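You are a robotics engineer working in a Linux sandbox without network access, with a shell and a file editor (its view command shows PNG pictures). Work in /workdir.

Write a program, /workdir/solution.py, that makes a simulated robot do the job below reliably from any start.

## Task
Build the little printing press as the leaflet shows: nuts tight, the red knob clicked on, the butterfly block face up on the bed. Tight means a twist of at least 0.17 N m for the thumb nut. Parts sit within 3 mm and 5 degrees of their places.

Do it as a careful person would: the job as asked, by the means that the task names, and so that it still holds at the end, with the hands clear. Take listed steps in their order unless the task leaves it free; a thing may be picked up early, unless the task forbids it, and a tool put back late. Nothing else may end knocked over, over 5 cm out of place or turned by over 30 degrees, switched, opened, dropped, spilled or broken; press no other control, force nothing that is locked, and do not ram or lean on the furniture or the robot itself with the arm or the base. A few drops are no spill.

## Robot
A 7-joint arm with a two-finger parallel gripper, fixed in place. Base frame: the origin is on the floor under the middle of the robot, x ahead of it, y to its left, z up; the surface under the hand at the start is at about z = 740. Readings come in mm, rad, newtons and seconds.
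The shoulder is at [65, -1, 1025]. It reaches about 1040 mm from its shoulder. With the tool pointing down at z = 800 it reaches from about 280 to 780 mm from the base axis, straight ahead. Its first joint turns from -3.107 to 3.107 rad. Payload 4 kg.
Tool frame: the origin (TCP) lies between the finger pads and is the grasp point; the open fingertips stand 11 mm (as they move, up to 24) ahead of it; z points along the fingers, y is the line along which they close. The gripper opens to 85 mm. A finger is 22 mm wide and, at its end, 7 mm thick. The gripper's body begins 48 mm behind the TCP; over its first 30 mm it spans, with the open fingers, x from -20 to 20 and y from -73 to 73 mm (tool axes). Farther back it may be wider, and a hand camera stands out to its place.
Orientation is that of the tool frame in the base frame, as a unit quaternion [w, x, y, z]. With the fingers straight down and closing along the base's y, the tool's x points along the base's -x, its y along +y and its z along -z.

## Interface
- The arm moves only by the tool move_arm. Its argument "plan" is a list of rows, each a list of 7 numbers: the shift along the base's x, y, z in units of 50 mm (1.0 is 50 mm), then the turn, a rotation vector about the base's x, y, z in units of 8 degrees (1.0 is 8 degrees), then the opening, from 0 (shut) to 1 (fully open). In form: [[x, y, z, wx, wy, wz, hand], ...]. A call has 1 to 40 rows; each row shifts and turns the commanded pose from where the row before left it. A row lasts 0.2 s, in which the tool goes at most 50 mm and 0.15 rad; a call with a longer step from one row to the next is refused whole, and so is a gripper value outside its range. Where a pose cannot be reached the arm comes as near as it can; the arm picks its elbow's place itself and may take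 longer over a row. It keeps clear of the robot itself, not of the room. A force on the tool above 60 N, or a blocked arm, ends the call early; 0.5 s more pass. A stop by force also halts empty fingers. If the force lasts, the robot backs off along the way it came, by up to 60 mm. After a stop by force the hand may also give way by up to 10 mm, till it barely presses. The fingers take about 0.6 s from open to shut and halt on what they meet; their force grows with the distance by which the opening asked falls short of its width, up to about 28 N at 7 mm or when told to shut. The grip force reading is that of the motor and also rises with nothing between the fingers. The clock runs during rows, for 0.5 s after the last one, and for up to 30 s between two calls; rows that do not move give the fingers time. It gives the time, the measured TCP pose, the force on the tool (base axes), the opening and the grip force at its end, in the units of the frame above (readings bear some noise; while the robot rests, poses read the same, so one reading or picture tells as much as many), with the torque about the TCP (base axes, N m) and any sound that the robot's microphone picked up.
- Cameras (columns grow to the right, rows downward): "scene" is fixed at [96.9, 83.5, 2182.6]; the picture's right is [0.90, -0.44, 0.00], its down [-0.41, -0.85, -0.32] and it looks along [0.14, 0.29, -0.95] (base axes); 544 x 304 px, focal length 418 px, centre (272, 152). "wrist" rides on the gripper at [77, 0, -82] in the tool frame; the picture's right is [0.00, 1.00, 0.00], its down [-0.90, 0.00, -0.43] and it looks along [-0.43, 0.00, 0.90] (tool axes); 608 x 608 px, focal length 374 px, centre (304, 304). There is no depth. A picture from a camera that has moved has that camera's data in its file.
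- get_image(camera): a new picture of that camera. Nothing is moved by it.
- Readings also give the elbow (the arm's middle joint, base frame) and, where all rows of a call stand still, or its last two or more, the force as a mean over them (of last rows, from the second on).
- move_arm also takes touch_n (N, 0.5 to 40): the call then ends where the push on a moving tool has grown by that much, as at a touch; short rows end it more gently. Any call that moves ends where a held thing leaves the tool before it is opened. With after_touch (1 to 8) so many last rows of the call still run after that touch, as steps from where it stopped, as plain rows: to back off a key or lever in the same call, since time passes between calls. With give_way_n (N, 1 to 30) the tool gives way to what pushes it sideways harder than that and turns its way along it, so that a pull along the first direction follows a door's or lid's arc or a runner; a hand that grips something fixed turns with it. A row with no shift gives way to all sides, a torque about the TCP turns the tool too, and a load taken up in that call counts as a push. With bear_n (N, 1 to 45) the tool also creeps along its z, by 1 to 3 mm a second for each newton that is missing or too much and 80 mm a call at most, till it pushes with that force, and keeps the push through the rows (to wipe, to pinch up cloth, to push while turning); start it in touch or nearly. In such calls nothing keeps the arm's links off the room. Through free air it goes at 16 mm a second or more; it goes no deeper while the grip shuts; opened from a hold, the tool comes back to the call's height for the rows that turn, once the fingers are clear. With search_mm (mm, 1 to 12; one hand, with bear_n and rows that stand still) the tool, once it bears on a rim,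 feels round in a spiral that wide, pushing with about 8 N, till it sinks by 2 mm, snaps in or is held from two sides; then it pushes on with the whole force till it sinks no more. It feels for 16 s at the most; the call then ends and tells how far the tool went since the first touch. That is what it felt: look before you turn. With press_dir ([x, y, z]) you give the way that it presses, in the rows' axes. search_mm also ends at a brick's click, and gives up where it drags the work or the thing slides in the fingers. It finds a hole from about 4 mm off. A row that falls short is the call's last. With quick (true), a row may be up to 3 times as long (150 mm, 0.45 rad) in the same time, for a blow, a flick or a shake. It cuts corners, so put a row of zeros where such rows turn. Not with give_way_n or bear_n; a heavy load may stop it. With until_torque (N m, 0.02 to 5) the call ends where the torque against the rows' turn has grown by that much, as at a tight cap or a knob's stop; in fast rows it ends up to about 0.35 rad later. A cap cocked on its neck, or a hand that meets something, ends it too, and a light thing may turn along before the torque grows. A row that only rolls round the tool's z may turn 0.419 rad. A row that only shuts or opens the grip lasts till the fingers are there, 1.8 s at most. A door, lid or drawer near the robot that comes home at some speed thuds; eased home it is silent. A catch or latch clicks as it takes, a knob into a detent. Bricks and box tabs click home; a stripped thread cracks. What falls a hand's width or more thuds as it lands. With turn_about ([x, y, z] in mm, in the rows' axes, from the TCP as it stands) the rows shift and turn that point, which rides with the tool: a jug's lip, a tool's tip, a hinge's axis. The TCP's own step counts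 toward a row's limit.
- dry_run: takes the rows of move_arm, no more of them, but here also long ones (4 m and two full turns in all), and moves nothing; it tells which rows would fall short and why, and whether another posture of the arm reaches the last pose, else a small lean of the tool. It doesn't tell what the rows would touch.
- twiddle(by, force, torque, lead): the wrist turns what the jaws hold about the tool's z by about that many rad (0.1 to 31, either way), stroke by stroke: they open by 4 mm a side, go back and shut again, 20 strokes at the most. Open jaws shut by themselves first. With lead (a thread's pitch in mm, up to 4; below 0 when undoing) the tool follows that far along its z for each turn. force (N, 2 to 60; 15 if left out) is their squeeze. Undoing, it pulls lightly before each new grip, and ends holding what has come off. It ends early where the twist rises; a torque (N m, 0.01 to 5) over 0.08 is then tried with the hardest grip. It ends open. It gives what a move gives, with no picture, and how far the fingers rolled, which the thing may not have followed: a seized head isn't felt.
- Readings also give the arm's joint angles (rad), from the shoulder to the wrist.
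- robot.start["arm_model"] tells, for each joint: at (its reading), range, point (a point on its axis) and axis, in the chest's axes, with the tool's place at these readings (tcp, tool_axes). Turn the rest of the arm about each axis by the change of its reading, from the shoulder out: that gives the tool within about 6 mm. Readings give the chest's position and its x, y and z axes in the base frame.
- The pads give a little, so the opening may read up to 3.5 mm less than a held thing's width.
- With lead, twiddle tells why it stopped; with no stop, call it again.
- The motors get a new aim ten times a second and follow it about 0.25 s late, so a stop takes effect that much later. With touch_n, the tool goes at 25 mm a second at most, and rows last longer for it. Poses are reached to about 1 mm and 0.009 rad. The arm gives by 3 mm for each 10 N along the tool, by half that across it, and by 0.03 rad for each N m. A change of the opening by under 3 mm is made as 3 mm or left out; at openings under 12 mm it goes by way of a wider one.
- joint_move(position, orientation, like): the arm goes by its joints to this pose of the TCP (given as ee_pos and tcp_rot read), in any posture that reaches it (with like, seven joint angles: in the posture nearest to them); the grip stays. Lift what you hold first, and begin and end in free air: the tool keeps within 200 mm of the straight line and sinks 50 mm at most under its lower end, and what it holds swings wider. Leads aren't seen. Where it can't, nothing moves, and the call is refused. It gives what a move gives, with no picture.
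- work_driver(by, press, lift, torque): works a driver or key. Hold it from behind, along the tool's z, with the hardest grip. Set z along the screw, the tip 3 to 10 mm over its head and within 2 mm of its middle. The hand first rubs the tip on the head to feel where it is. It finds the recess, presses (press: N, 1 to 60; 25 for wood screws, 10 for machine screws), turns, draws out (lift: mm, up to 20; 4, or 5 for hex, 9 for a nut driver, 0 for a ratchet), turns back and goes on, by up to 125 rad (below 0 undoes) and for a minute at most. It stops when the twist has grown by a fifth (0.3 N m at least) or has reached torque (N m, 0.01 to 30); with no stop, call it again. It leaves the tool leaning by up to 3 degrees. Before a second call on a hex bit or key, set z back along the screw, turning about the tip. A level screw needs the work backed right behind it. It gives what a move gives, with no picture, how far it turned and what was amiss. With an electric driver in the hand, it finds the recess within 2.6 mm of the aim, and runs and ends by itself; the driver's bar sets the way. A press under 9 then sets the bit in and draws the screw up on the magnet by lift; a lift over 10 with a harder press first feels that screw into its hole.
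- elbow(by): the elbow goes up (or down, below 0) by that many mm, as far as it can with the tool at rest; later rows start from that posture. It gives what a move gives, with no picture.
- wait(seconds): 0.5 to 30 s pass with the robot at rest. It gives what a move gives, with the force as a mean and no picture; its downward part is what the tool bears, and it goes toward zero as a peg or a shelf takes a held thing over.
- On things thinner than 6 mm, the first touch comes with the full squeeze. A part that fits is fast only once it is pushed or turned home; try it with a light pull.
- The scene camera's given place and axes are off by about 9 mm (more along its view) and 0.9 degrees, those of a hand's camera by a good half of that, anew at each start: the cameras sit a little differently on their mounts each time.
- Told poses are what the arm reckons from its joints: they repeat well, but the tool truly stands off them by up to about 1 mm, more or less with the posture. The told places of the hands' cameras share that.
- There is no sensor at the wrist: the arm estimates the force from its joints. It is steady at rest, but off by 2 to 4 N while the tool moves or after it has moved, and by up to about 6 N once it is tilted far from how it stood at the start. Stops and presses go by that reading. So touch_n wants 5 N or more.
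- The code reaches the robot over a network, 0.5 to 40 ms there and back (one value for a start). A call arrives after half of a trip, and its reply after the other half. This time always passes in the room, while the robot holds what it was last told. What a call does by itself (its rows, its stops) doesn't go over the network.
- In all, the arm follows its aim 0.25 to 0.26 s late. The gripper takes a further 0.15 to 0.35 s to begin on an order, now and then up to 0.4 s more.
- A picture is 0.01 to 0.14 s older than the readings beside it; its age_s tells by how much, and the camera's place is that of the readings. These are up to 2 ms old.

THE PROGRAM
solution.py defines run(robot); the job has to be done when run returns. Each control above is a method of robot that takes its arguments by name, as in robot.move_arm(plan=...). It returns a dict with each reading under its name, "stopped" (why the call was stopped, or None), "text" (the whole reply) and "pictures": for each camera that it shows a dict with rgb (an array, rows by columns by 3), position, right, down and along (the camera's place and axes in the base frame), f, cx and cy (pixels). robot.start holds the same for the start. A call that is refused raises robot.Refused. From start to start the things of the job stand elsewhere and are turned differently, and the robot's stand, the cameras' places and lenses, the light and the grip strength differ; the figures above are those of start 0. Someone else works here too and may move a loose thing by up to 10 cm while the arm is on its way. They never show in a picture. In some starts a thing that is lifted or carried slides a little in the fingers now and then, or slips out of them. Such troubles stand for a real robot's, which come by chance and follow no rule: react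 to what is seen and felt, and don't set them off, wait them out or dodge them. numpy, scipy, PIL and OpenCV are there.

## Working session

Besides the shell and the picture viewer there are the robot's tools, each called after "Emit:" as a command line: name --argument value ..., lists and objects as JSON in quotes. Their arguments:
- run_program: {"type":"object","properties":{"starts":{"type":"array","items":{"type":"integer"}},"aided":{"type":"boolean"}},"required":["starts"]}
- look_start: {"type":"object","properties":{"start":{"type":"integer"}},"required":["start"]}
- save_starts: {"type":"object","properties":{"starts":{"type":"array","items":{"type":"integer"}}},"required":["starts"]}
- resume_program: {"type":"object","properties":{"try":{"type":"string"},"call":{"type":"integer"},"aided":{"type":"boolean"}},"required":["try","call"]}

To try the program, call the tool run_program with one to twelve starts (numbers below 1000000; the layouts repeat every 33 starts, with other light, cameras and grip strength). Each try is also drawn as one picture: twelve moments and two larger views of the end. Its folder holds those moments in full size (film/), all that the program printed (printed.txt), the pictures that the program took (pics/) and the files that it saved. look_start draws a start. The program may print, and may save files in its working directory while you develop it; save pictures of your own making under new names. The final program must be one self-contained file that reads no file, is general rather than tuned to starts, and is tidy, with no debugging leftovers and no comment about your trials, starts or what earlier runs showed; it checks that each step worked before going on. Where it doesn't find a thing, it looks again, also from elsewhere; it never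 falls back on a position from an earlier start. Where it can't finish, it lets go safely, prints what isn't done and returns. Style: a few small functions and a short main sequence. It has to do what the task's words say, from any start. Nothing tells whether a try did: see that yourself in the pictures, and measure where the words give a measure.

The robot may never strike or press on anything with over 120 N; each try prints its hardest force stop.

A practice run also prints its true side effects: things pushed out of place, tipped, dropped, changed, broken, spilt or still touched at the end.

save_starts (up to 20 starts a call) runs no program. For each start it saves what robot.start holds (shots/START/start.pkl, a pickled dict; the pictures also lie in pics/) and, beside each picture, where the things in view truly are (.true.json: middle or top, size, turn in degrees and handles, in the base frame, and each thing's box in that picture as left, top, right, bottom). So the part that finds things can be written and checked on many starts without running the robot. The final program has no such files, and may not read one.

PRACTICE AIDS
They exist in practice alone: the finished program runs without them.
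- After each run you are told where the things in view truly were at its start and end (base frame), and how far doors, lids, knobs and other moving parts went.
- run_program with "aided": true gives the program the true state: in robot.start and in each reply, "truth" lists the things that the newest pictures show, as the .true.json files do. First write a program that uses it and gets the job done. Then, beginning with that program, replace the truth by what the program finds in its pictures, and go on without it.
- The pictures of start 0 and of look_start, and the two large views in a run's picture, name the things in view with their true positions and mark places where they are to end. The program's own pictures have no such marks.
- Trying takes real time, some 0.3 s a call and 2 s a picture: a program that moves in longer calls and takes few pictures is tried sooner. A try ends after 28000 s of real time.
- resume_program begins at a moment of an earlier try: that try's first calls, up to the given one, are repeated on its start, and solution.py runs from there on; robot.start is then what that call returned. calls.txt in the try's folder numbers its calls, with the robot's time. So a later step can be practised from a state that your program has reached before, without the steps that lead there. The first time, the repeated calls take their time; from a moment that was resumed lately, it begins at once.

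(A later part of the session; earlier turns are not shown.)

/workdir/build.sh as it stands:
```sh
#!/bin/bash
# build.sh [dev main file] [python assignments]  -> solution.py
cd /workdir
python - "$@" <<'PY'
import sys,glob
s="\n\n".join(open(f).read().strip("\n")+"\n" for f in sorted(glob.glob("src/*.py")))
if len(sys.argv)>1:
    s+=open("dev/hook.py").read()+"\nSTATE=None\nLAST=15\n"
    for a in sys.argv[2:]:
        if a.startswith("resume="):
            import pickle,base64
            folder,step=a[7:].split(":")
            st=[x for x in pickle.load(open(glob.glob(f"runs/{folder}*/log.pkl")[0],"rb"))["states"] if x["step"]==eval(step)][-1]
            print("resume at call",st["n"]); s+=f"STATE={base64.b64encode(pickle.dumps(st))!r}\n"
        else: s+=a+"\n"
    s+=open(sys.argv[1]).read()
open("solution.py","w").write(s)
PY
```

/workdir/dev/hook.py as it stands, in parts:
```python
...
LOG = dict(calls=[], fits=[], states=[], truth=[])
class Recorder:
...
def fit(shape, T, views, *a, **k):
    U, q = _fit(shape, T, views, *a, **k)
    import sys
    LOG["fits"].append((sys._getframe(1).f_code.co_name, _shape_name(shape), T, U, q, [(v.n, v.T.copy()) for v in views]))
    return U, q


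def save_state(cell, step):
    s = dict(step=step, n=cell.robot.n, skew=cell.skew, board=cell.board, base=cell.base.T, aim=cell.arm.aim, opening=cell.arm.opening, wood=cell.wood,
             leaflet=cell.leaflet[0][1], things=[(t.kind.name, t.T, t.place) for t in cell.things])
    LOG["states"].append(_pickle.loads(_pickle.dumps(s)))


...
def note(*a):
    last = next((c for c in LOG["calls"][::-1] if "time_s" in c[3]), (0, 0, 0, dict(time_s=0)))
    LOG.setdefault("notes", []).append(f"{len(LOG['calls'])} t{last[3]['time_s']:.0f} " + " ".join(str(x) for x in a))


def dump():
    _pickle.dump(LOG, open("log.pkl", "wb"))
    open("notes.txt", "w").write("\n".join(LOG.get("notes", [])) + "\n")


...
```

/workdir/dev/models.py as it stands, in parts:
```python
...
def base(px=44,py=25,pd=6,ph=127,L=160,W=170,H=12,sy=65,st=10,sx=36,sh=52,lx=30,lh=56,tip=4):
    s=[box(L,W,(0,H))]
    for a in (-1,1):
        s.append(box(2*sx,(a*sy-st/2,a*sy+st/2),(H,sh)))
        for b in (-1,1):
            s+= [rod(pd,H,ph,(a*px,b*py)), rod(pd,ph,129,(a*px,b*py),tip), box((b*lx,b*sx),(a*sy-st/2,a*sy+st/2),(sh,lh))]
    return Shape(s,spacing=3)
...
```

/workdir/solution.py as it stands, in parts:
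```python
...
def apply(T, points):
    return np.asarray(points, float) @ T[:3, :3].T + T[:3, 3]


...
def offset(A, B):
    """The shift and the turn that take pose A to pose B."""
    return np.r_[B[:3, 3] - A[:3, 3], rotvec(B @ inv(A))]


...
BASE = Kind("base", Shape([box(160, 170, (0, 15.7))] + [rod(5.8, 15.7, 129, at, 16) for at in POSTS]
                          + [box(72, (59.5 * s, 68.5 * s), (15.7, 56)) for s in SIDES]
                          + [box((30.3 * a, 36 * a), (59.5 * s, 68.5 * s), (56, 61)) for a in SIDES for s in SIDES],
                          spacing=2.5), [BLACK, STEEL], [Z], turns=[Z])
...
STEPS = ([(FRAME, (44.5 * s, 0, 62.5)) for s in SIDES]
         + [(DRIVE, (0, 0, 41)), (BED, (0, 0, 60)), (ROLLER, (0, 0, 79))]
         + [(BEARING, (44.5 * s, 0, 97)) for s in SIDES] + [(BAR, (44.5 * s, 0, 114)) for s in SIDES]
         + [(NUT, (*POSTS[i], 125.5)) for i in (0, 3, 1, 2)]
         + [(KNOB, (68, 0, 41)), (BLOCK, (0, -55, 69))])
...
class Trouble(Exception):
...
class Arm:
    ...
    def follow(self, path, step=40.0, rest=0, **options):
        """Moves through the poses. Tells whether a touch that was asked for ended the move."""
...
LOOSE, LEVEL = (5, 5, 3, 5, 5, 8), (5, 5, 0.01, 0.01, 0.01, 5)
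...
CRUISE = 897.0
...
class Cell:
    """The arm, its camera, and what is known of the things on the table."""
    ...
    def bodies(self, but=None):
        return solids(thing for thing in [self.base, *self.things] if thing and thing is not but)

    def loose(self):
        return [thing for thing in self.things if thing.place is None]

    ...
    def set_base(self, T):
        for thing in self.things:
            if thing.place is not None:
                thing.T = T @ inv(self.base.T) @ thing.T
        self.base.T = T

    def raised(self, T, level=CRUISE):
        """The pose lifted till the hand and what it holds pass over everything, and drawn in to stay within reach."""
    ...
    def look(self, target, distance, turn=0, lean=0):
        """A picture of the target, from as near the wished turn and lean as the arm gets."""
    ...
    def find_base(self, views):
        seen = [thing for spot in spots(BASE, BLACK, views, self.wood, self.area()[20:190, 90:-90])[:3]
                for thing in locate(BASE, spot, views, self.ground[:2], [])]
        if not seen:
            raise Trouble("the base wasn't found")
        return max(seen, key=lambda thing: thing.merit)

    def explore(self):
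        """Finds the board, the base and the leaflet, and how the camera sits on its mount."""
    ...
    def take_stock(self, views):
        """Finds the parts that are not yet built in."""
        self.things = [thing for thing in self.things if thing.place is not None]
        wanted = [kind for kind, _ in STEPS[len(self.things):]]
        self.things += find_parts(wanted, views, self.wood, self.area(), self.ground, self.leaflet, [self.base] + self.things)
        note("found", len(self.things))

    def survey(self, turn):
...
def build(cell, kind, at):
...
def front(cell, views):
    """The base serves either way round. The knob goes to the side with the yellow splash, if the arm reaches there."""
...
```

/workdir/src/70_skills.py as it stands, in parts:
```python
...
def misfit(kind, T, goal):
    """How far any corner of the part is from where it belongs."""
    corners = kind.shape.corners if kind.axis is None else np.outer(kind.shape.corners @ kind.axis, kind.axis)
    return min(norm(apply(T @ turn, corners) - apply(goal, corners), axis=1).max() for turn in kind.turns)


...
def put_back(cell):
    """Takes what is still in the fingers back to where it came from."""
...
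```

```bash
cd /workdir && cat src/70_skills.py; cat dev/m_full.py dev/hook.py
```

```text
# ---------------------------------------------------------------- taking and placing

TORQUE = 0.3


class Hold:
    """A part in the fingers: its width there, its pose T in the tool's frame, and the pose it was taken from."""

    def __init__(self, thing, width, T):
        self.thing, self.kind, self.width, self.T, self.source = thing, thing.kind, width, T, thing.T


def levelled(cell, thing, T, views):
    """The pose set exactly level and on the ground, where the part lies so."""
    kind, up = thing.kind, max(FACES, key=lambda up: T[2, :3] @ up)
    if angle(T[:3, :3] @ up, Z) > 5:
        return T
    T = nudge(T, np.r_[O, swing(T[:3, :3] @ up, Z)])
    for U in (grounded(kind, T, level) for level in (TABLE_TOP, BOARD_TOP)):
        if apart(T, U) < 3.5:
            T = fit(kind.shape, U, views, LEVEL, (2, 1.5, 1, 1), cell.bodies(thing))[0]
    return pose(T[:3, 3], cell.board[:3, :3]) if kind is NUT and up[2] > 0 else T


def examine(cell, thing):
    """Looks at a part from close by, from two sides."""
    kind, spot, others = thing.kind, thing.T[:3, 3], cell.bodies(thing)
    views = [cell.look(spot, 160 + kind.size, turn) for turn in (-50, 50)]
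    rivals = {t.kind for t in cell.loose() if t.kind.colours[0] == kind.colours[0]}
    seen = [t for rival in rivals for t in locate(rival, spot, views, cell.ground, others)]
    seen.append(sighting(kind, *fit(kind.shape, thing.T, views, LOOSE, covers=others), views))
    best = max(seen, key=lambda t: t.merit)
    note("examine", kind.name, best.kind.name, round(best.quality, 2), round(best.merit), np.round(offset(thing.T, best.T)[:3], 1), round(angle(best.T[:3, 2], Z)))
    if best.kind is not kind or best.quality < 0.5 or best.merit < 30:
        raise Trouble(f"the {kind.name} is no longer where it was")
    thing.T = levelled(cell, thing, best.T, views)


def take(cell, thing, grip, width):
    """Grasps the part, after a last look at it, and lifts it."""
    arm, kind = cell.arm, thing.kind
    cell.travel(back(thing.T @ grip, 45), opening_for(width))
    spread = (3, 3, 0.02, 0.02, 0.02, 0.02 if kind is NUT else 3)
    T, quality = fit(kind.shape, thing.T, [cell.snap()], spread, covers=cell.bodies(thing))
    note("last look", round(quality, 2), np.round(offset(thing.T, T), 1))
    if quality < 0.4:
        raise Trouble(f"the {kind.name} is no longer where it was")
    thing.T, tool = T, T @ grip
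    arm.follow([back(tool, 42)], step=13)
    blocked = arm.push(42 * tool[:3, 2], 8) and apart(arm.T, tool) > 2
    if blocked or not -4.5 < arm.grip(0) - width < 2.5:
        note("opening", arm.reply["opening"], blocked, np.round(offset(tool, arm.T), 1))
        arm.grip(opening_for(width))
        arm.follow([back(tool, 45)], step=13)
        raise Trouble(f"the fingers missed the {kind.name}")
    cell.hold = Hold(thing, width, nudge(inv(grip), offset(inv(grip), inv(arm.T) @ T) * (1, 0, 1, 0, 1, 0)))
    arm.shift(Z * 25)


def see_held(hold, view):
    """Finds how the part sits in the fingers: as it was grasped, unless a slide explains the picture clearly better."""
    shape, T = hold.kind.shape, view.tool @ hold.T
    kept = fit(shape, T, [view], (2, 0.3, 0.02, 0.2, 0.02, 0.2), (4, 3, 2, 1.5, 1, 1), frame=view.tool)
    pivot = view.tool @ pose(Z * (fingertip(hold.width) - 6))
    poses = [pivot @ pose(turn=Y * a) @ inv(pivot) @ T for a in range(-24, 25, 2)]
    moves = lattice(9, 0, 1, np.arange(-3, 15)) @ view.tool[:3, :3].T
    slid = seek(shape, poses, moves, [view], (3, 0.3, 3, 0.2, 3, 0.2), frame=view.tool)
    U, quality = slid if slid[1] > kept[1] + 0.1 else kept
    note("held", "SLID" * (U is slid[0]), *[f"{q:.2f} {np.round(offset(hold.T, inv(view.tool) @ V)[[0, 2, 4]], 1)}" for V, q in (kept, slid)])
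    hold.thing.T, hold.T = U, inv(view.tool) @ U
    return quality


def see_base(cell, view, site):
    """Fits the base anew, best near the site."""
    T, quality = fit(BASE.shape, cell.base.T, [view], (4, 4, 0.02, 0.01, 0.01, 0.5), covers=cell.bodies(cell.base), focus=site)
    note("base", round(quality, 2), np.round(offset(cell.base.T, T)[[0, 1, 5]], 1))
    if quality < 0.4:
        raise Trouble("the base is no longer where it was")
    cell.set_base(T)


def guide_for(cell, kind, place):
    """The built-in part that a bearing or the knob has to fit."""
    guides = [t for t in cell.things if t.kind is {BEARING: FRAME, KNOB: DRIVE}.get(kind)]
    return min(guides, key=lambda t: apart(t.place, place), default=None)


def see_stub(cell, place):
    """Finds the end of the drive roller, which the knob will hide."""
    roller, site = guide_for(cell, KNOB, place), (cell.base.T @ place)[:3, 3]
    side = heading(cell.base.T[:3, 0]) - bearing(site)
    views = [cell.look(site, 190, (side + turn + 180) % 360 - 180) for turn in (-35, 35)]
    cell.set_base(fit(BASE.shape, cell.base.T, views, LEVEL, covers=cell.bodies(cell.base))[0])
    roller.T, quality = fit(DRIVE.shape, cell.base.T @ roller.place, views, (1, 1, 1, 0.01, 0.01, 0.01), covers=cell.bodies(roller), focus=site)
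    note("stub", round(quality, 2), np.round(offset(roller.place, inv(cell.base.T) @ roller.T), 1))


def sight(cell, place):
    """From a picture of the held part and the press: the tool's pose with the part in its place."""
    view, hold, kind = cell.snap(), cell.hold, cell.hold.kind
    if not cell.holds() or see_held(hold, view) < 0.4:
        raise Trouble(f"the {kind.name} has slipped")
    see_base(cell, view, (cell.base.T @ place)[:3, 3] + Z * (kind.entry + kind.shape.low[2]) * (kind is not KNOB))
    goal, guide = cell.base.T @ place, guide_for(cell, kind, place)
    if guide:
        nominal = cell.base.T @ guide.place
        if kind is BEARING:
            guide.T, _ = fit(FRAME.shape, nominal, [view], (1, 1, 0.02, 0.02, 0.02, 1), covers=cell.bodies(guide), focus=goal[:3, 3])
        goal = guide.T @ inv(nominal) @ goal
    tool = goal @ inv(hold.T)
    if cell.room(tool, hold.width, hold.thing, 1) < -1 or not reachable(tool) and posture(tool)[0] > 728:
        raise Trouble(f"the {kind.name} sits badly in the fingers")
    return tool


def release(cell):
    arm, hold = cell.arm, cell.hold
    hold.thing.T, cell.hold = arm.T @ hold.T, None
    arm.grip(hold.width + 6)
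    arm.follow([back(arm.aim, 45)], step=13, rest=1)


def set_down(cell, T):
    arm, hold = cell.arm, cell.hold
    cell.travel(pose(Z * 40) @ T @ inv(hold.T))
    see_held(hold, cell.snap())
    arm.follow([pose(Z * 30) @ T @ inv(hold.T)], step=13)
    arm.push(Z * -30.5, 6)
    release(cell)


def insert(cell, place):
    """Brings the held part into its place; where it catches on the way, feels for the hole."""
    arm, kind = cell.arm, cell.hold.kind
    way = way_in(kind, cell.base.T)
    cell.travel(pose(way * (kind.entry + 20)) @ cell.base.T @ place @ inv(cell.hold.T))
    tool = sight(cell, place)
    arm.follow([pose(way * (kind.entry + 5)) @ tool], step=5, rest=1)
    arm.heard = ""
    for attempt in range(5):
        if attempt:
            arm.feel(-way)
        arm.push(way * (way @ offset(arm.T, tool)[:3] - 1), 7)
        note("insert", kind.name, attempt, np.round(np.kron(np.eye(2), cell.base.T[:3, :3].T) @ offset(tool, arm.T), 1), arm.reply["contact_force"], arm.heard)
        if way @ offset(tool, arm.T)[:3] < kind.seat and (kind is not KNOB or click_on(cell, tool)):
            return
    arm.follow([pose(way * (kind.entry + 10)) @ tool], step=8)
    raise Trouble(f"the {kind.name} doesn't go into its place")


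def click_on(cell, tool):
    """Pushes the knob home till it is heard to snap, and draws the roller back to its middle."""
    arm, way = cell.arm, cell.base.T[:3, 0]
    for force in (12, 18, 25):
        if not arm.heard:
            arm.push(way * -(2 + force / 3), force)
            note("push", force, round(way @ offset(tool, arm.T)[:3], 1), arm.reply["contact_force"], arm.heard)
    arm.follow([tool], step=2, rest=1)
    note("pull", round(way @ offset(tool, arm.T)[:3], 1), arm.reply["contact_force"], arm.heard)
    return "snap" in arm.heard and "pop" not in arm.heard


def tighten(arm):
    """Runs a nut down its thread; tells whether it came to a firm stop at the end of it."""
    turned = 0
    for _ in range(7):
        turn, firm = arm.screw(TORQUE)
        turned += turn
        note("twiddle", turn, firm, arm.reply["ee_pos"], arm.heard)
        if firm and turned > 30:
            return True
    return False


def misfit(kind, T, goal):
    """How far any corner of the part is from where it belongs."""
    corners = kind.shape.corners if kind.axis is None else np.outer(kind.shape.corners @ kind.axis, kind.axis)
    return min(norm(apply(T @ turn, corners) - apply(goal, corners), axis=1).max() for turn in kind.turns)


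def check(cell, thing, place):
    """Whether the part that was let go is seen to sit in its place."""
    view = cell.snap()
    see_base(cell, view, thing.T[:3, 3])
    goal = cell.base.T @ place
    thing.T, quality = fit(thing.kind.shape, goal, [view], (2, 2, 0.7, 1.5, 1.5, 2), covers=cell.bodies(thing))
    note("SEATED", thing.kind.name, np.round(offset(place, inv(cell.base.T) @ thing.T), 1), round(quality, 2), round(misfit(thing.kind, thing.T, goal), 1))
    return quality > 0.4 and misfit(thing.kind, thing.T, goal) < 3.5


def fetch(cell, kind, at):
    """Takes such a part by a grasp that will put it in its place, and gives that place.

    Where need be, the part is first turned or brought nearer, or a neighbour is moved out of the way.
    """
    for _ in range(6):
        goal = cell.base.T @ pose(at)
        parts = sorted((t for t in cell.loose() if t.kind is kind), key=lambda t: apart(t.T, goal))
        if not parts:
            raise Trouble(f"no {kind.name} was found")
        neighbours = [t for t in cell.loose() if t.kind is not kind and apart(t.T, parts[0].T) < (kind.size + t.kind.size) / 2 + 25]
        for thing in parts + sorted(neighbours, key=lambda t: apart(t.T, parts[0].T)):
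            examine(cell, thing)
            plan = thing.kind is kind and plan_build(cell, thing, thing.T, goal)
            if plan:
                take(cell, thing, plan[0], kind.grip)
                return inv(cell.base.T) @ plan[1]
            plan = plan_shift(cell, thing, thing.T, goal if thing.kind is kind else cell.base.T @ pose(dict(STEPS)[thing.kind]))
            if plan:
                note("shift", thing.kind.name, plan[1], round(angle(plan[2][:3, 2], Z)), round(angle((thing.T @ plan[0])[:3, 2], -Z)), round(angle((plan[2] @ plan[0])[:3, 2], -Z)))
                take(cell, thing, *plan[:2])
                set_down(cell, plan[2])
                thing.T = settled(thing.kind, thing.T)
                break
        else:
            break
    raise Trouble(f"the {kind.name} can't be taken")


def build(cell, kind, at):
    """One step of the leaflet."""
    if kind is KNOB:
        see_stub(cell, pose(at))
    place = fetch(cell, kind, at)
    thing = cell.hold.thing
    insert(cell, place)
    if kind in (NUT, KNOB):
        thing.place = place
    if kind is NUT and not tighten(cell.arm):
        print("Not done: a thumb nut didn't come tight.")
    release(cell)
    if not check(cell, thing, place) and thing.place is None:
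        raise Trouble(f"the {kind.name} doesn't sit in its place")
    thing.place = place


def put_back(cell):
    """Takes what is still in the fingers back to where it came from."""
    if cell.hold and cell.hold.thing.place is not None:
        release(cell)
    if cell.hold and cell.holds():
        set_down(cell, cell.hold.source)
    cell.hold = None


def front(cell, views):
    """The base serves either way round. The knob goes to the side with the yellow splash, if the arm reaches there."""
    def merit(T):
        splash = apply(T, grid(np.arange(45, 60), np.arange(-82, -70), 15.7))
        knob = T @ pose(dict(STEPS)[KNOB])
        return (any(ways_to_build(KNOB, grip, knob) for grip in KNOB.grasps)
                + mosaic(views, [painted(view, BRASS, cell.wood) for view in views], splash)[0].mean())
    return max((cell.base.T @ turn for turn in BASE.turns), key=merit)


def run(robot):
    cell = Cell(Recorder(robot))
    try:
        views = cell.explore()
        cell.base.T = front(cell, views)
        cell.take_stock(views)
        del views
        for i, (kind, at) in list(enumerate(STEPS))[:LAST]:
            for attempt in range(4):
                save_state(cell, i)
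                try:
                    if attempt:
                        recover(cell, (0, 35, -35)[attempt % 3])
                    build(cell, kind, at)
                    break
                except Trouble as why:
                    note("TROUBLE", i, why); print(i, why)
            else:
                break
        save_state(cell, 99)
        cell.look(apply(cell.base.T, Z * 60), 260)
    except Exception:
        note(_tb.format_exc()); print(_tb.format_exc()[-500:])
    dump()


# ================================================================ development only
import pickle as _pickle, base64 as _b64, time as _time, traceback as _tb
KINDS_BY_NAME = {"side frame": FRAME, "drive roller": DRIVE, "press bed": BED, "top roller": ROLLER, "bearing block": BEARING,
                 "bridge bar": BAR, "thumb nut": NUT, "drive knob": KNOB, "butterfly printing block": BLOCK}
_ALL = {k.name: k for k in KINDS_BY_NAME.values()}
LOG = dict(calls=[], fits=[], states=[], truth=[])


class Recorder:
    def __init__(self, robot):
        self._r, self.start, self.Refused, self.n = robot, robot.start, robot.Refused, 0
        LOG["truth"].append((0, robot.start.get("truth")))

    def __getattr__(self, name):
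        f = getattr(self._r, name)

        def call(**k):
            r = f(**k)
            self.n += 1
            for p in (r.get("pictures") or {}).values():
                p["n"] = self.n
            if r.get("truth"):
                LOG["truth"].append((self.n, r["truth"]))
            LOG["calls"].append((self.n, name, {a: (b if a != "plan" else np.float32(b)) for a, b in k.items()},
                                 {a: b for a, b in r.items() if a not in ("pictures", "truth")}))
            return r
        return call


_View_init = View.__init__


def _init(self, picture, *a, **k):
    _View_init(self, picture, *a, **k)
    self.n = picture.get("n", 0)


View.__init__ = _init
_fit = fit


def _shape_name(shape):
    return next((n for n, k in _ALL.items() if k.shape is shape), "base" if shape is BASE.shape else "other")


def fit(shape, T, views, *a, **k):
    U, q = _fit(shape, T, views, *a, **k)
    import sys
    LOG["fits"].append((sys._getframe(1).f_code.co_name, _shape_name(shape), T, U, q, [(v.n, v.T.copy()) for v in views]))
    return U, q


def save_state(cell, step):
    s = dict(step=step, n=cell.robot.n, skew=cell.skew, board=cell.board, base=cell.base.T, aim=cell.arm.aim, opening=cell.arm.opening, wood=cell.wood,
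             leaflet=cell.leaflet[0][1], things=[(t.kind.name, t.T, t.place) for t in cell.things])
    LOG["states"].append(_pickle.loads(_pickle.dumps(s)))


def load_state(cell, s):
    cell.skew, cell.base, cell.wood, cell.leaflet = s["skew"], Thing(BASE, s["base"]), s["wood"], [(LEAFLET, s["leaflet"])]
    cell.arm.aim, cell.arm.opening = s["aim"], s["opening"]
    cell.set_board(s["board"])
    cell.things = []
    for name, T, place in s["things"]:
        cell.things.append(Thing(_ALL[name], T)); cell.things[-1].place = place


def note(*a):
    last = next((c for c in LOG["calls"][::-1] if "time_s" in c[3]), (0, 0, 0, dict(time_s=0)))
    LOG.setdefault("notes", []).append(f"{len(LOG['calls'])} t{last[3]['time_s']:.0f} " + " ".join(str(x) for x in a))


def dump():
    _pickle.dump(LOG, open("log.pkl", "wb"))
    open("notes.txt", "w").write("\n".join(LOG.get("notes", [])) + "\n")


np.set_printoptions(suppress=True, linewidth=200)
NOT_TIGHT = False
```

```bash
cd /workdir && cat src/40_fit.py src/45_detect.py; cat dev/rev.py dev/calls.py dev/t_plan.py; ls runs | tail -8
```

```text
# ---------------------------------------------------------------- fitting shapes to pictures


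def sample(image, uv):
    uv = uv.astype(np.float32)
    return cv2.remap(image, uv[..., 0], uv[..., 1], cv2.INTER_LINEAR, borderMode=cv2.BORDER_REPLICATE)


class View:
    """A picture, with the camera's pose put right by `skew`; `free` marks what the hand leaves clear."""

    def __init__(self, picture, skew=np.eye(4), opening=None):
        self.f, self.centre = picture["f"], np.array([picture["cx"], picture["cy"]]) - 0.5
        turn = Rotation.from_matrix(np.array([picture[k] for k in ("right", "down", "along")]).T)
        self.told = pose(picture["position"], turn.as_matrix())
        self.T, self.tool = self.told @ skew, self.told @ inv(MOUNT)
        self.image = cv2.GaussianBlur(picture["rgb"].astype(np.float32), (0, 0), 0.7)
        self.covers = [] if opening is None else [(jaws(round(opening)), self.tool)]
        self.free = np.pad(self.beside(self.covers)[4:-4, 4:-4], 4)

    def beside(self, bodies):
        """Which pixels show none of the bodies."""
        clear = np.ones(self.image.shape[:2], np.uint8)
        for shape, T in bodies:
            for solid in shape.solids:
                cv2.fillConvexPoly(clear, cv2.convexHull(np.int32(self.pixels(apply(T, solid)).clip(-9999, 9999))), 0)
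        return cv2.erode(clear, np.ones((11, 11)))

    @cached_property
    def strokes(self):
        """For eight directions, how much each pixel speaks for an edge that runs that way, or against it."""
        light = 20 + cv2.blur(self.image.mean(2), (9, 9))[..., None]
        gx, gy = (cv2.Sobel(self.image, -1, *d) / 8 / light for d in ((1, 0), (0, 1)))
        xx, xy, yy = (gx * gx).sum(2), (gx * gy).sum(2), (gy * gy).sum(2)
        maps = [np.maximum((yy - xx) * np.cos(a) - 2 * xy * np.sin(a), 0) ** 2 / (xx + yy + 1e-9) / (xx + yy + 0.06 ** 2)
                for a in np.arange(8) * np.pi / 4]
        return np.float32([(cv2.GaussianBlur(cv2.dilate(m, np.ones((3, 3))), (0, 0), 1) - 0.3) * self.free for m in maps])

    def shows(self, points):
        return sample(self.free, self.pixels(points)) > 0

    def pixels(self, points):
        c = apply(inv(self.T), points)
        return self.centre + self.f * c[..., :2] / np.maximum(c[..., 2:], 1)

    def outline(self, shape, T, covers=()):
        """Which edge points of the shape show in this picture."""
        eye = self.T[:3, 3]
        index = shape.edges(apply(inv(T), eye))
        uv = self.pixels(apply(T, shape.points[index]))
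        index = index[((uv > 5) & (uv < np.array(self.image.shape[1::-1]) - 6)).all(1)]
        for other, U in [*self.covers, *covers]:
            index = index[~other.hides(apply(inv(U) @ T, shape.points[index]), apply(inv(U), eye))]
        return index

    def match(self, points, steps, reach):
        """For edge points: their normals in the picture, the way to the real edge, its strength, their length."""
        uv = self.pixels(points)
        along = self.pixels(points + steps) - uv
        length, along = norm(along, axis=1), unit(along)
        normal = along[:, ::-1] * (1, -1)
        t = np.arange(-np.ceil(2 * reach) - 1.5, np.ceil(2 * reach) + 2, 0.5)
        line = uv[:, None] + t[:, None] * normal[:, None]
        profile = sum(sample(self.image, line + k * along[:, None]) for k in (-1.5, 0, 1.5)) / 3
        g = norm(profile[:, 2:] - profile[:, :-2], axis=2) / (20 + profile.mean((1, 2)))[:, None]
        before, g, after, t = g[:, :-2], g[:, 1:-1], g[:, 2:], t[2:-2]
        strength = g ** 2 / (g ** 2 + 0.08 ** 2) * (g >= after) * (g > before)
        best = np.arange(len(g)), np.argmax(strength * g ** 0.25 * np.exp(-0.5 * (t / reach) ** 2), axis=1)
        fine = (before - after)[best] / np.minimum((before + after - 2 * g)[best], -1e-6)
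        return normal, t[best[1]] + 0.25 * np.clip(fine, -1, 1), strength[best], np.minimum(length, 6)


def edge_equations(view, shape, T, index, reach, focus):
    """How the picture's edges would move with the shape (6 columns) and with the camera on its mount (6 more)."""
    points = apply(T, shape.points[index])
    normal, gap, strength, length = view.match(points, shape.steps[index] @ T[:3, :3].T, reach)
    if focus is not None:
        length *= 0.03 + 1 / (1 + (norm(points - focus, axis=1) / 35) ** 4)
    c = apply(inv(view.T), points)
    g = np.c_[normal, -(normal * c[:, :2]).sum(1) / c[:, 2]] * view.f / c[:, 2:]
    w = g @ view.T[:3, :3].T
    return np.c_[w, np.radians(np.cross(points - T[:3, 3], w)), -g, -np.radians(np.cross(c, g)), gap, strength, length]


def fit(shape, T, views, spread, reaches=(5, 3, 2, 1.5, 1, 1), covers=(), frame=np.eye(4), focus=None, mount=False):
    """Moves the shape onto the pictures' edges; gives its pose and the share of its edges that were found.

    `spread` is how far it may be from T along and about the frame's axes. With `mount` the views are put right too.
    """
    prior, into = T, np.kron(np.eye(2), frame[:3, :3].T) / np.array(spread)[:, None]
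    stiff = np.diag(np.r_[np.zeros(6), np.full(6, 1 if mount else 1e12)])
    stiff[:6, :6] = into.T @ into
    for n, reach in enumerate(reaches):
        if n % 2 == 0:
            shown = [view.outline(shape, T, covers) for view in views]
        rows = [edge_equations(v, shape, T, index, reach, focus) for v, index in zip(views, shown) if len(index)]
        if not rows:
            return T, 0.0
        A, gap, strength, length = np.split(np.concatenate(rows), (12, 13, 14), axis=1)
        x, pull = np.zeros((12, 1)), stiff @ np.r_[offset(T, prior), np.zeros(6)][:, None]
        for _ in range(4):
            w = strength * length / 4 / (1 + ((A @ x - gap) / (0.6 * reach)) ** 2)
            x = np.linalg.solve(A.T @ (A * w) + stiff, A.T @ (w * gap) + pull)
        T = nudge(T, x[:6, 0])
        for view in views if mount else ():
            view.T = view.T @ pose(x[6:9, 0], x[9:, 0])
    return T, float((strength * length * np.exp(-0.5 * (A @ x - gap) ** 2)).sum() / length.sum())


def scan(shape, poses, shifts, views, most=60):
    """How well the pictures' edges bear out each of the poses at each of the shifts."""
    score = np.zeros((len(poses), len(shifts)))
    for view in views:
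        moves, (_, rows, columns) = np.float32(shifts @ view.T[:3, :3]).T[:, None], view.strokes.shape
        for row, T in zip(score, poses):
            index = shape.edges(apply(inv(T), view.T[:3, 3]))
            stride = 1 + len(index) // most
            points, steps = apply(T, shape.points[index[::stride]]), shape.steps[index[::stride]] @ T[:3, :3].T
            along = view.pixels(points + steps) - view.pixels(points)
            way = np.int32(np.round(heading(along.T) / 22.5))[:, None] % 8
            x, y, z = np.float32(apply(inv(view.T), points)).T[..., None] + moves
            u, v = (np.int32(np.clip(view.f * c / np.maximum(z, 1) + float(middle + 0.5), 0, size - 1))
                    for c, middle, size in zip((x, y), view.centre, (columns, rows)))
            length = np.float32(stride * np.minimum(norm(along, axis=1), 12))
            row += length @ view.strokes.ravel()[(way * rows + v) * columns + u]
    return score / len(views)


def seek(shape, poses, shifts, views, spread, covers=(), most=60, frame=np.eye(4)):
    """The best of the poses and shifts, fitted; and the share of its edges that were found."""
    score = scan(shape, poses, shifts, views, most)
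    i, j = np.unravel_index(score.argmax(), score.shape)
    return fit(shape, pose(shifts[j]) @ poses[i], views, spread, (4, 3, 2, 1.5, 1, 1), covers, frame)
# ---------------------------------------------------------------- finding things in pictures

LOOSE, LEVEL = (5, 5, 3, 5, 5, 8), (5, 5, 0.01, 0.01, 0.01, 5)


class Thing:
    """A part and its pose; `place` is its pose in the frame of the base, once it is built in."""

    def __init__(self, kind, T, quality=1.0, merit=0.0):
        self.kind, self.T, self.quality, self.merit, self.place = kind, T, quality, merit, None


def grid(xs, ys, z):
    return np.stack([*np.meshgrid(xs, ys), np.full((len(ys), len(xs)), z)], -1)


def lattice(x, y, step, levels=(0,)):
    return np.array(list(product(np.arange(-x, x + 0.1, step), np.arange(-y, y + 0.1, step), levels)))


def mosaic(views, maps, points):
    """The mean of the views' maps at these points, over the views that show them."""
    seen = [view.shows(points) for view in views]
    total = sum(sample(image, view.pixels(points)) * s for view, image, s in zip(views, maps, seen))
    return np.float32(total / np.maximum(sum(seen), 1)), np.float32(sum(seen) > 0)


def guess_board(views):
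    """The board: a yellowish oblong on a grey ground, with its long side towards the robot."""
    warmth = [(v.image[..., 0] - v.image[..., 2]) / (v.image[..., 0] + v.image[..., 2] + 20) for v in views]
    around = np.pad(np.zeros((68, 158), np.float32), 5, constant_values=-1)
    inside = np.pad(np.ones((64, 154), np.float32), 7)
    found = []
    for yaw in np.arange(-180, 30, 1.5):
        points = apply(pose(turn=Z * yaw), grid(np.arange(-750, 750, 5), np.arange(130, 950, 5), BOARD_TOP))
        image, seen = mosaic(views, warmth, points)
        score = sum(cv2.matchTemplate(image.clip(0, 0.25), k, cv2.TM_CCORR)
                    / (cv2.matchTemplate(seen, abs(k), cv2.TM_CCORR) + 0.2 * abs(k).sum()) for k in (inside, around))
        _, best, _, (i, j) = cv2.minMaxLoc(score)
        found.append((best, pose(points[j + 38:j + 40, i + 83:i + 85].mean((0, 1)), Z * yaw)))
    return max(found, key=lambda f: f[0])[1]


def find_board(guess, views):
    poses = [guess @ pose(turn=Z * a) for a in np.arange(-5, 5.1, 0.5)]
    return seek(BOARD, poses, lattice(54, 54, 3), views, LEVEL, most=200)[0]


def find_leaflet(board, views):
    """The leaflet leans on its stand behind the board."""
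    poses = [board @ pose((0, 240, -9), Z * a) @ pose(turn=X * 61) for a in np.arange(-24, 24.1, 1)]
    return seek(LEAFLET, poses, lattice(141, 33, 3) @ board[:3, :3].T, views, (5, 5, 0.01, 0.3, 0.3, 2), most=300)[0]


def board_colour(board, views):
    points = apply(board, grid(np.arange(-370, 370, 10), np.arange(-150, 150, 10), 0))
    return np.median(np.concatenate([sample(v.image, v.pixels(points))[v.shows(points)] for v in views]), axis=0)


def painted(view, colour, wood):
    """Which pixels have the colour."""
    r, g, b = np.log((view.image + 8) / (wood + 8)).transpose(2, 0, 1)
    return np.float32(np.all([(low < c) & (c < high) for c, (low, high) in zip((r - g, g - b, (r + g + b) / 3), colour)], 0))


def spots(kind, colour, views, wood, area, known=()):
    """The middles of the most marked patches of the colour in the area, a grid of points 2 mm apart."""
    points = area + Z * min(kind.shape.high[2], 25)
    image, _ = mosaic(views, [painted(view, colour, wood) * view.beside(known) for view in views], points)
    near, far = (cv2.GaussianBlur(image, (0, 0), kind.size / k, borderType=cv2.BORDER_REPLICATE) for k in (14, 5))
    blobs = near - far
    peaks = (blobs == cv2.dilate(blobs, np.ones((9, 9)))) & (blobs > 0.015)
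    return points[peaks][np.argsort(-blobs[peaks])[:14]]


def supports(spot, reach, obstacles):
    """The heights at which a thing near the spot may lie or lean."""
    tops = np.unique(relief(spot + lattice(reach, reach, reach / 2), obstacles)[:, 2].round())[:3]
    return np.r_[tops, (tops[1:] + tops[:-1]) / 2]


def resting(kind, up, yaw, at):
    """The part's pose when it rests at this point with its direction `up` pointing up."""
    T = pose(turn=Z * yaw) @ pose(turn=swing(up, Z))
    return pose(at - Z * apply(T, kind.shape.corners)[:, 2].min()) @ T


def upright(kind, T):
    """The same part, described so that first its own z, then its x, points as far up as its symmetry allows."""
    T = max((T @ turn for turn in kind.turns), key=lambda U: U[2, :3] @ (0.5, 0.4, 1))
    if kind.axis is X:
        return T @ pose(turn=X * heading(T[2, [2, 1]] * (1, -1)))
    return T @ pose(turn=Z * heading(T[2])) if kind.axis is Z else T


def sighting(kind, T, quality, views):
    merit = quality ** 2 * scan(kind.shape, [T], O[None], views, 999)[0, 0] * len(views) ** 0.5
    return Thing(kind, upright(kind, T), quality, merit)


def locate(kind, spot, views, ground, bodies):
    """For each way up that such a part may lie near the spot, its likeliest pose."""
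    views = [view for view in views if view.shows(spot + box(16, 16, 0)[None]).all()]
    views = sorted(views, key=lambda view: norm(view.T[:3, 3] - spot)
                   + 999 * any(s.hides(apply(inv(T), [spot]), apply(inv(T), view.T[:3, 3]))[0] for s, T in bodies))[:4]
    reach = min(6 + kind.size / 5, 28)
    shifts = lattice(reach, reach, 2.3, supports(spot, min(kind.size / 3, 20), ground + bodies))
    for up in kind.rests if views else ():
        count = 1 if kind.axis is not None and abs(kind.axis @ up) > 0.99 else int(10 + 0.7 * kind.size)
        poses = [resting(kind, up, 360 * i / count, spot * (1, 1, 0)) for i in range(count)]
        yield sighting(kind, *seek(kind.shape, poses, shifts, views, LOOSE, bodies), views)


def solids(things):
    return [(thing.kind.shape, thing.T) for thing in things]


def choose(sightings, wanted, bodies):
    """The best sightings of the wanted parts, of which no two overlap."""
    chosen = []
    for thing in sorted(sightings, key=lambda thing: -thing.merit):
        if (thing.quality > 0.45 and sum(t.kind is thing.kind for t in chosen) < wanted.count(thing.kind)
                and clearance(thing.kind.shape, thing.T, bodies + solids(chosen), 0) > -2.5):
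            chosen.append(thing)
    return chosen


def find_parts(wanted, views, wood, area, ground, leaflet, known):
    """Tries the kinds of each colour at the patches of that colour, till all are clearly seen."""
    found = []
    for colour in (TEAL, NAVY, WHITE, RED, BLUE, STEEL, BRASS):
        missing = [k for i, k in enumerate(wanted)
                   if colour in k.colours and wanted[:i].count(k) >= sum(t.kind is k for t in found)]
        if not missing:
            continue
        alike = leaflet + solids(t for t in known + found if colour in t.kind.colours)
        bodies, sightings, chosen = solids(known + found), [], []
        for spot in spots(min(missing, key=lambda k: k.size), colour, views, wood, area, alike):
            if all(shape.distance(apply(inv(T), [spot])) > 3 for shape, T in solids(found + chosen)):
                sightings += [t for kind in dict.fromkeys(missing) for t in locate(kind, spot, views, ground, bodies)]
                chosen = choose(sightings, missing, bodies)
            if sum(thing.quality > 0.6 and thing.merit > 35 for thing in chosen) == len(missing):
                break
        found += chosen
    return found
"""review of a run: overlays of the logged fits"""
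import sys,pickle,glob,json;sys.path.insert(0,'/workdir/dev')
from mont import *
for f in sorted(glob.glob('/workdir/src/*.py')): exec(open(f).read())
exec(open('/workdir/dev/hook.py').read().split('class Recorder')[0])
np.set_printoptions(suppress=True,precision=2,linewidth=200)
SH={n:k.shape for n,k in _ALL.items()}; SH['base']=BASE.shape
class Run:
    def __init__(s,name):
        s.dir=glob.glob(f'/workdir/runs/{name}*')[0]; s.log=pickle.load(open(s.dir+'/log.pkl','rb'))
        s.calls={c[0]:c for c in s.log['calls']}; s.fits=s.log['fits']
        pics=sorted(glob.glob(s.dir+'/pics/*_wrist.png'),key=lambda f:int(f.split('/')[-1].split('_')[0]))
        ns=[c[0] for c in s.log['calls'] if c[1]=='get_image' and c[2]['camera']=='wrist']
        s.ns=ns; s.pics=dict(zip(ns[::-1],pics[::-1])); s.pics[0]=pics[0]
    def picture(s,n):
        f=s.pics[n][:-4]
        j=json.load(open(f+'.json')); 
        p=dict(rgb=cv2.imread(f+'.png')[:,:,::-1].copy())
        p.update(j); return p
    def view(s,n,T=None,skew=np.eye(4)):
        op=[c[3]['opening'] for c in s.log['calls'] if c[0]<=n and 'opening' in c[3]]
        v=View(s.picture(n),skew,op[-1] if op else 85); v.n=n
        if T is not None: v.T=T
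        return v
def draw(v,items,centre=None,half=150,size=500):
    c=np.array([304,304]) if centre is None else v.pixels(centre)
    k=size/(2*half); M=np.array([[k,0,size/2-k*c[0]],[0,k,size/2-k*c[1]]])
    im=cv2.warpAffine(np.uint8(v.image[:,:,::-1]),M,(size,size),flags=cv2.INTER_CUBIC)
    for i,(shape,T) in enumerate(items):
        idx=v.outline(shape,T,[o for j,o in enumerate(items) if j!=i])
        for p in v.pixels(apply(T,shape.points[idx])):
            q=M@np.r_[p,1]; cv2.circle(im,(int(q[0]*8),int(q[1]*8)),8,[(0,255,0),(255,0,255),(0,255,255),(255,255,0)][i%4],-1,cv2.LINE_AA,3)
    cv2.putText(im,str(getattr(v,'n','')),(4,16),0,.5,(255,255,255),2);cv2.putText(im,str(getattr(v,'n','')),(4,16),0,.5,(0,0,0),1)
    return im
def show(run,ns,half=150,size=500,cols=3,out='/workdir/pics/a.png',centre=True):
    ims=[]
    for n in ns:
        fs=[f for f in run.fits if any(m==n for m,_ in f[5])]
        if not fs: ims.append(draw(run.view(n),[],None,304,size)); continue
        v=run.view(n,[T for m,T in fs[-1][5] if m==n][0])
        items=[(SH[f[1]],f[3]) for f in fs if f[1] in SH]
        c=[f[3][:3,3] for f in fs if f[1]!='base']
        ims.append(draw(v,items,c[0] if c and centre else None,half,size))
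    mont(ims,cols,out)
import sys,pickle,glob,numpy as np
np.set_printoptions(suppress=True,precision=2,linewidth=220)
d=glob.glob(f'/workdir/runs/{sys.argv[1]}*')[0]; L=pickle.load(open(d+'/log.pkl','rb'))
a,b=int(sys.argv[2]),int(sys.argv[3])
for n,name,k,r in L['calls']:
    if a<=n<=b:
        s=f"{n} {name} "+str({x:y for x,y in k.items() if x!='plan'})
        if 'plan' in k: p=k['plan']; s+=f" rows={len(p)} d={p[:,:3].sum(0)*50} w={p[:,3:6].sum(0)*8} op={p[-1,6]*85:.0f}"
        if 'ee_pos' in r: s+=f"\n    t={r['time_s']} p={r['ee_pos']} F={r['contact_force']} M={r.get('moment')} op={r['opening']} gf={r['grasp_force']} q={np.array(r['joint angles'])} stop={r.get('stopped')}"
        print(s)
        if len(sys.argv)>4 and name!='get_image': print('    ',[l for l in r['text'].split('\n') if not l.startswith(('time_s','ee_pos','tcp_rot','contact_force','moment','opening','grasp_force','joint angles','elbow','chest'))])
exec(open('/workdir/dev/data.py').read())
import time
def note(*a): pass
def fake(r):
    T,E,V=calibrated(r); B,L,F=pickle.load(open(r.dir+'/found.pkl','rb'))
    cell=Cell.__new__(Cell); cell.base=Thing(BASE,T); cell.set_board(B); cell.leaflet=[(LEAFLET,L)]; cell.held=None; cell.V=V
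    cell.things=[Thing(_ALL[n],U) for n,U in F]
    for t in cell.things:
        k,U=t.kind,t.T; up=max(k.rests[:4],key=lambda u:U[2,:3]@u)
        if abs(up).max()>.99 and angle(U[:3,:3]@up,Z)<7:
            U=nudge(U,np.r_[O,swing(U[:3,:3]@up,Z)]); rise=np.array([740,749])-apply(U,k.shape.corners)[:,2].min()
            if k is KNOB: U[2,3]=781
            elif abs(rise).min()<3.5: U=pose(Z*min(rise,key=abs))@U
            if k is NUT and up[2]>0: U=U@pose(turn=Z*heading((inv(U)@B)[:3,0]))
        t.T=U
    return cell
if __name__=='__main__':
  for name in SURVEYS[int(sys.argv[1])::2]:
    cell=fake(Run(name)); out=[]; t0=time.time()
    cell.wood=board_colour(cell.board,cell.V[:8]); b0=cell.base.T; cell.base.T=front(cell,cell.V); out.append('flip' if b0[:3,0]@cell.base.T[:3,0]<0 else '')
    for kind,at in STEPS:
        goal=cell.base.T@pose(at)
        th=min((t for t in cell.loose() if t.kind is kind),key=lambda t:norm(t.T[:3,3]-goal[:3,3]))
        for i in range(4):
            p=plan_build(cell,th,th.T,goal)
            if p: break
            t1=time.time(); q=plan_shift(cell,th,th.T,goal)
            out.append(f"{kind.name[:7]} tilt{angle(th.T[:3,2],Z):.0f} r{norm((th.T[:3,3]-SHOULDER)[:2]):.0f} ")
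            if not q: out[-1]+=f'NONE {apply(inv(cell.board),th.T[:3,3]).round()}'; break
            g=q[0]; out[-1]+=f"w{q[1]} lean{angle((th.T@g)[:3,2],-Z):.0f}/{angle((q[2]@g)[:3,2],-Z):.0f} ->{angle(q[2][:3,2],Z):.0f} d{fingertip(q[1])-inv(g)[2,3]:.0f} a{inv(g)[0,3]:.0f} ({time.time()-t1:.0f}s)"
            th.T=upright(kind,q[2]); th.T[2,3]+=749-apply(th.T,kind.shape.corners)[:,2].min()
            if kind is NUT and th.T[2,2]>.9: th.T=pose(th.T[:3,3])
        th.place=pose(at); th.T=goal
    print(name,round(time.time()-t0),' | '.join(out),flush=True)
021_start105
021_start112
021_start118
021_start119
022_start101
022_start103
022_start118
022_start119
```

```bash
cd /workdir && cat > src/80_main.py <<'EOF'
# ---------------------------------------------------------------- the main sequence

TURNS = (0, 35, -35, 15, -15)


def prepare(cell):
    """Finds the base and the parts; where that fails, looks again with the hand turned."""
    for turn in TURNS:
        with suppress(Trouble, cell.robot.Refused):
            views = cell.explore(turn)
            cell.base.T = front(cell, views)
            return cell.take_stock(views)
    raise Trouble("the base wasn't found")


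def persist(cell, kind, at):
    """Does a step; after a mishap, frees the hand, looks the table over, and does it again."""
    for turn in (None, *TURNS):
        save_state(cell, len(cell.things) - len(cell.loose()))
        try:
            if turn is not None:
                put_back(cell)
                cell.survey(turn)
            return build(cell, kind, at)
        except (Trouble, cell.robot.Refused) as trouble:
            why = str(trouble)
            note("TROUBLE", kind.name, why)
    raise Trouble(why)


def inspect(cell):
    """Looks at the finished press and reports any part that is out of its place."""
    views = [cell.look(apply(cell.base.T, Z * 80), 250, turn) for turn in (-60, 0, 60)]
    cell.set_base(fit(BASE.shape, cell.base.T, views, LEVEL, covers=cell.bodies(cell.base))[0])
    for thing in cell.things:
        goal = cell.base.T @ thing.place
        T, quality = fit(thing.kind.shape, goal, views, (2, 2, 2, 2, 2, 2), covers=cell.bodies(thing))
        note("END", thing.kind.name, np.round(offset(thing.place, inv(cell.base.T) @ T), 1), round(quality, 2))
        if quality < 0.3 or misfit(thing.kind, T, goal) > 4:
            print(f"Not sure: a {thing.kind.name} isn't seen in its place.")


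def run(robot):
    cell, steps = Cell(robot), list(STEPS)
    try:
        prepare(cell)
        while steps:
            persist(cell, *steps[0])
            steps.pop(0)
        inspect(cell)
    except (Trouble, robot.Refused) as trouble:
        print(f"Stopped: {trouble}. Not done:", ", ".join(kind.name for kind, _ in steps) or "the last look")
        with suppress(Trouble, robot.Refused):
            put_back(cell)
    with suppress(Trouble, robot.Refused):
        cell.arm.follow([cell.raised(cell.arm.aim, CRUISE + 60)])
EOF
cat > dev/m_full.py <<'EOF'


_run = run


def run(robot):
    try:
        _run(Recorder(robot))
    except Exception:
        note(_tb.format_exc()); print(_tb.format_exc()[-500:])
    print("; ".join(n for n in LOG["notes"] if "TROUBLE" in n or "SLID" in n)[:600])
    dump()
EOF
sed -i '/^NOT_TIGHT/d' dev/hook.py
./build.sh dev/m_full.py && python -c "
import solution" && python -m pyflakes solution.py 2>/dev/null | head
```

```text
(no output)
```

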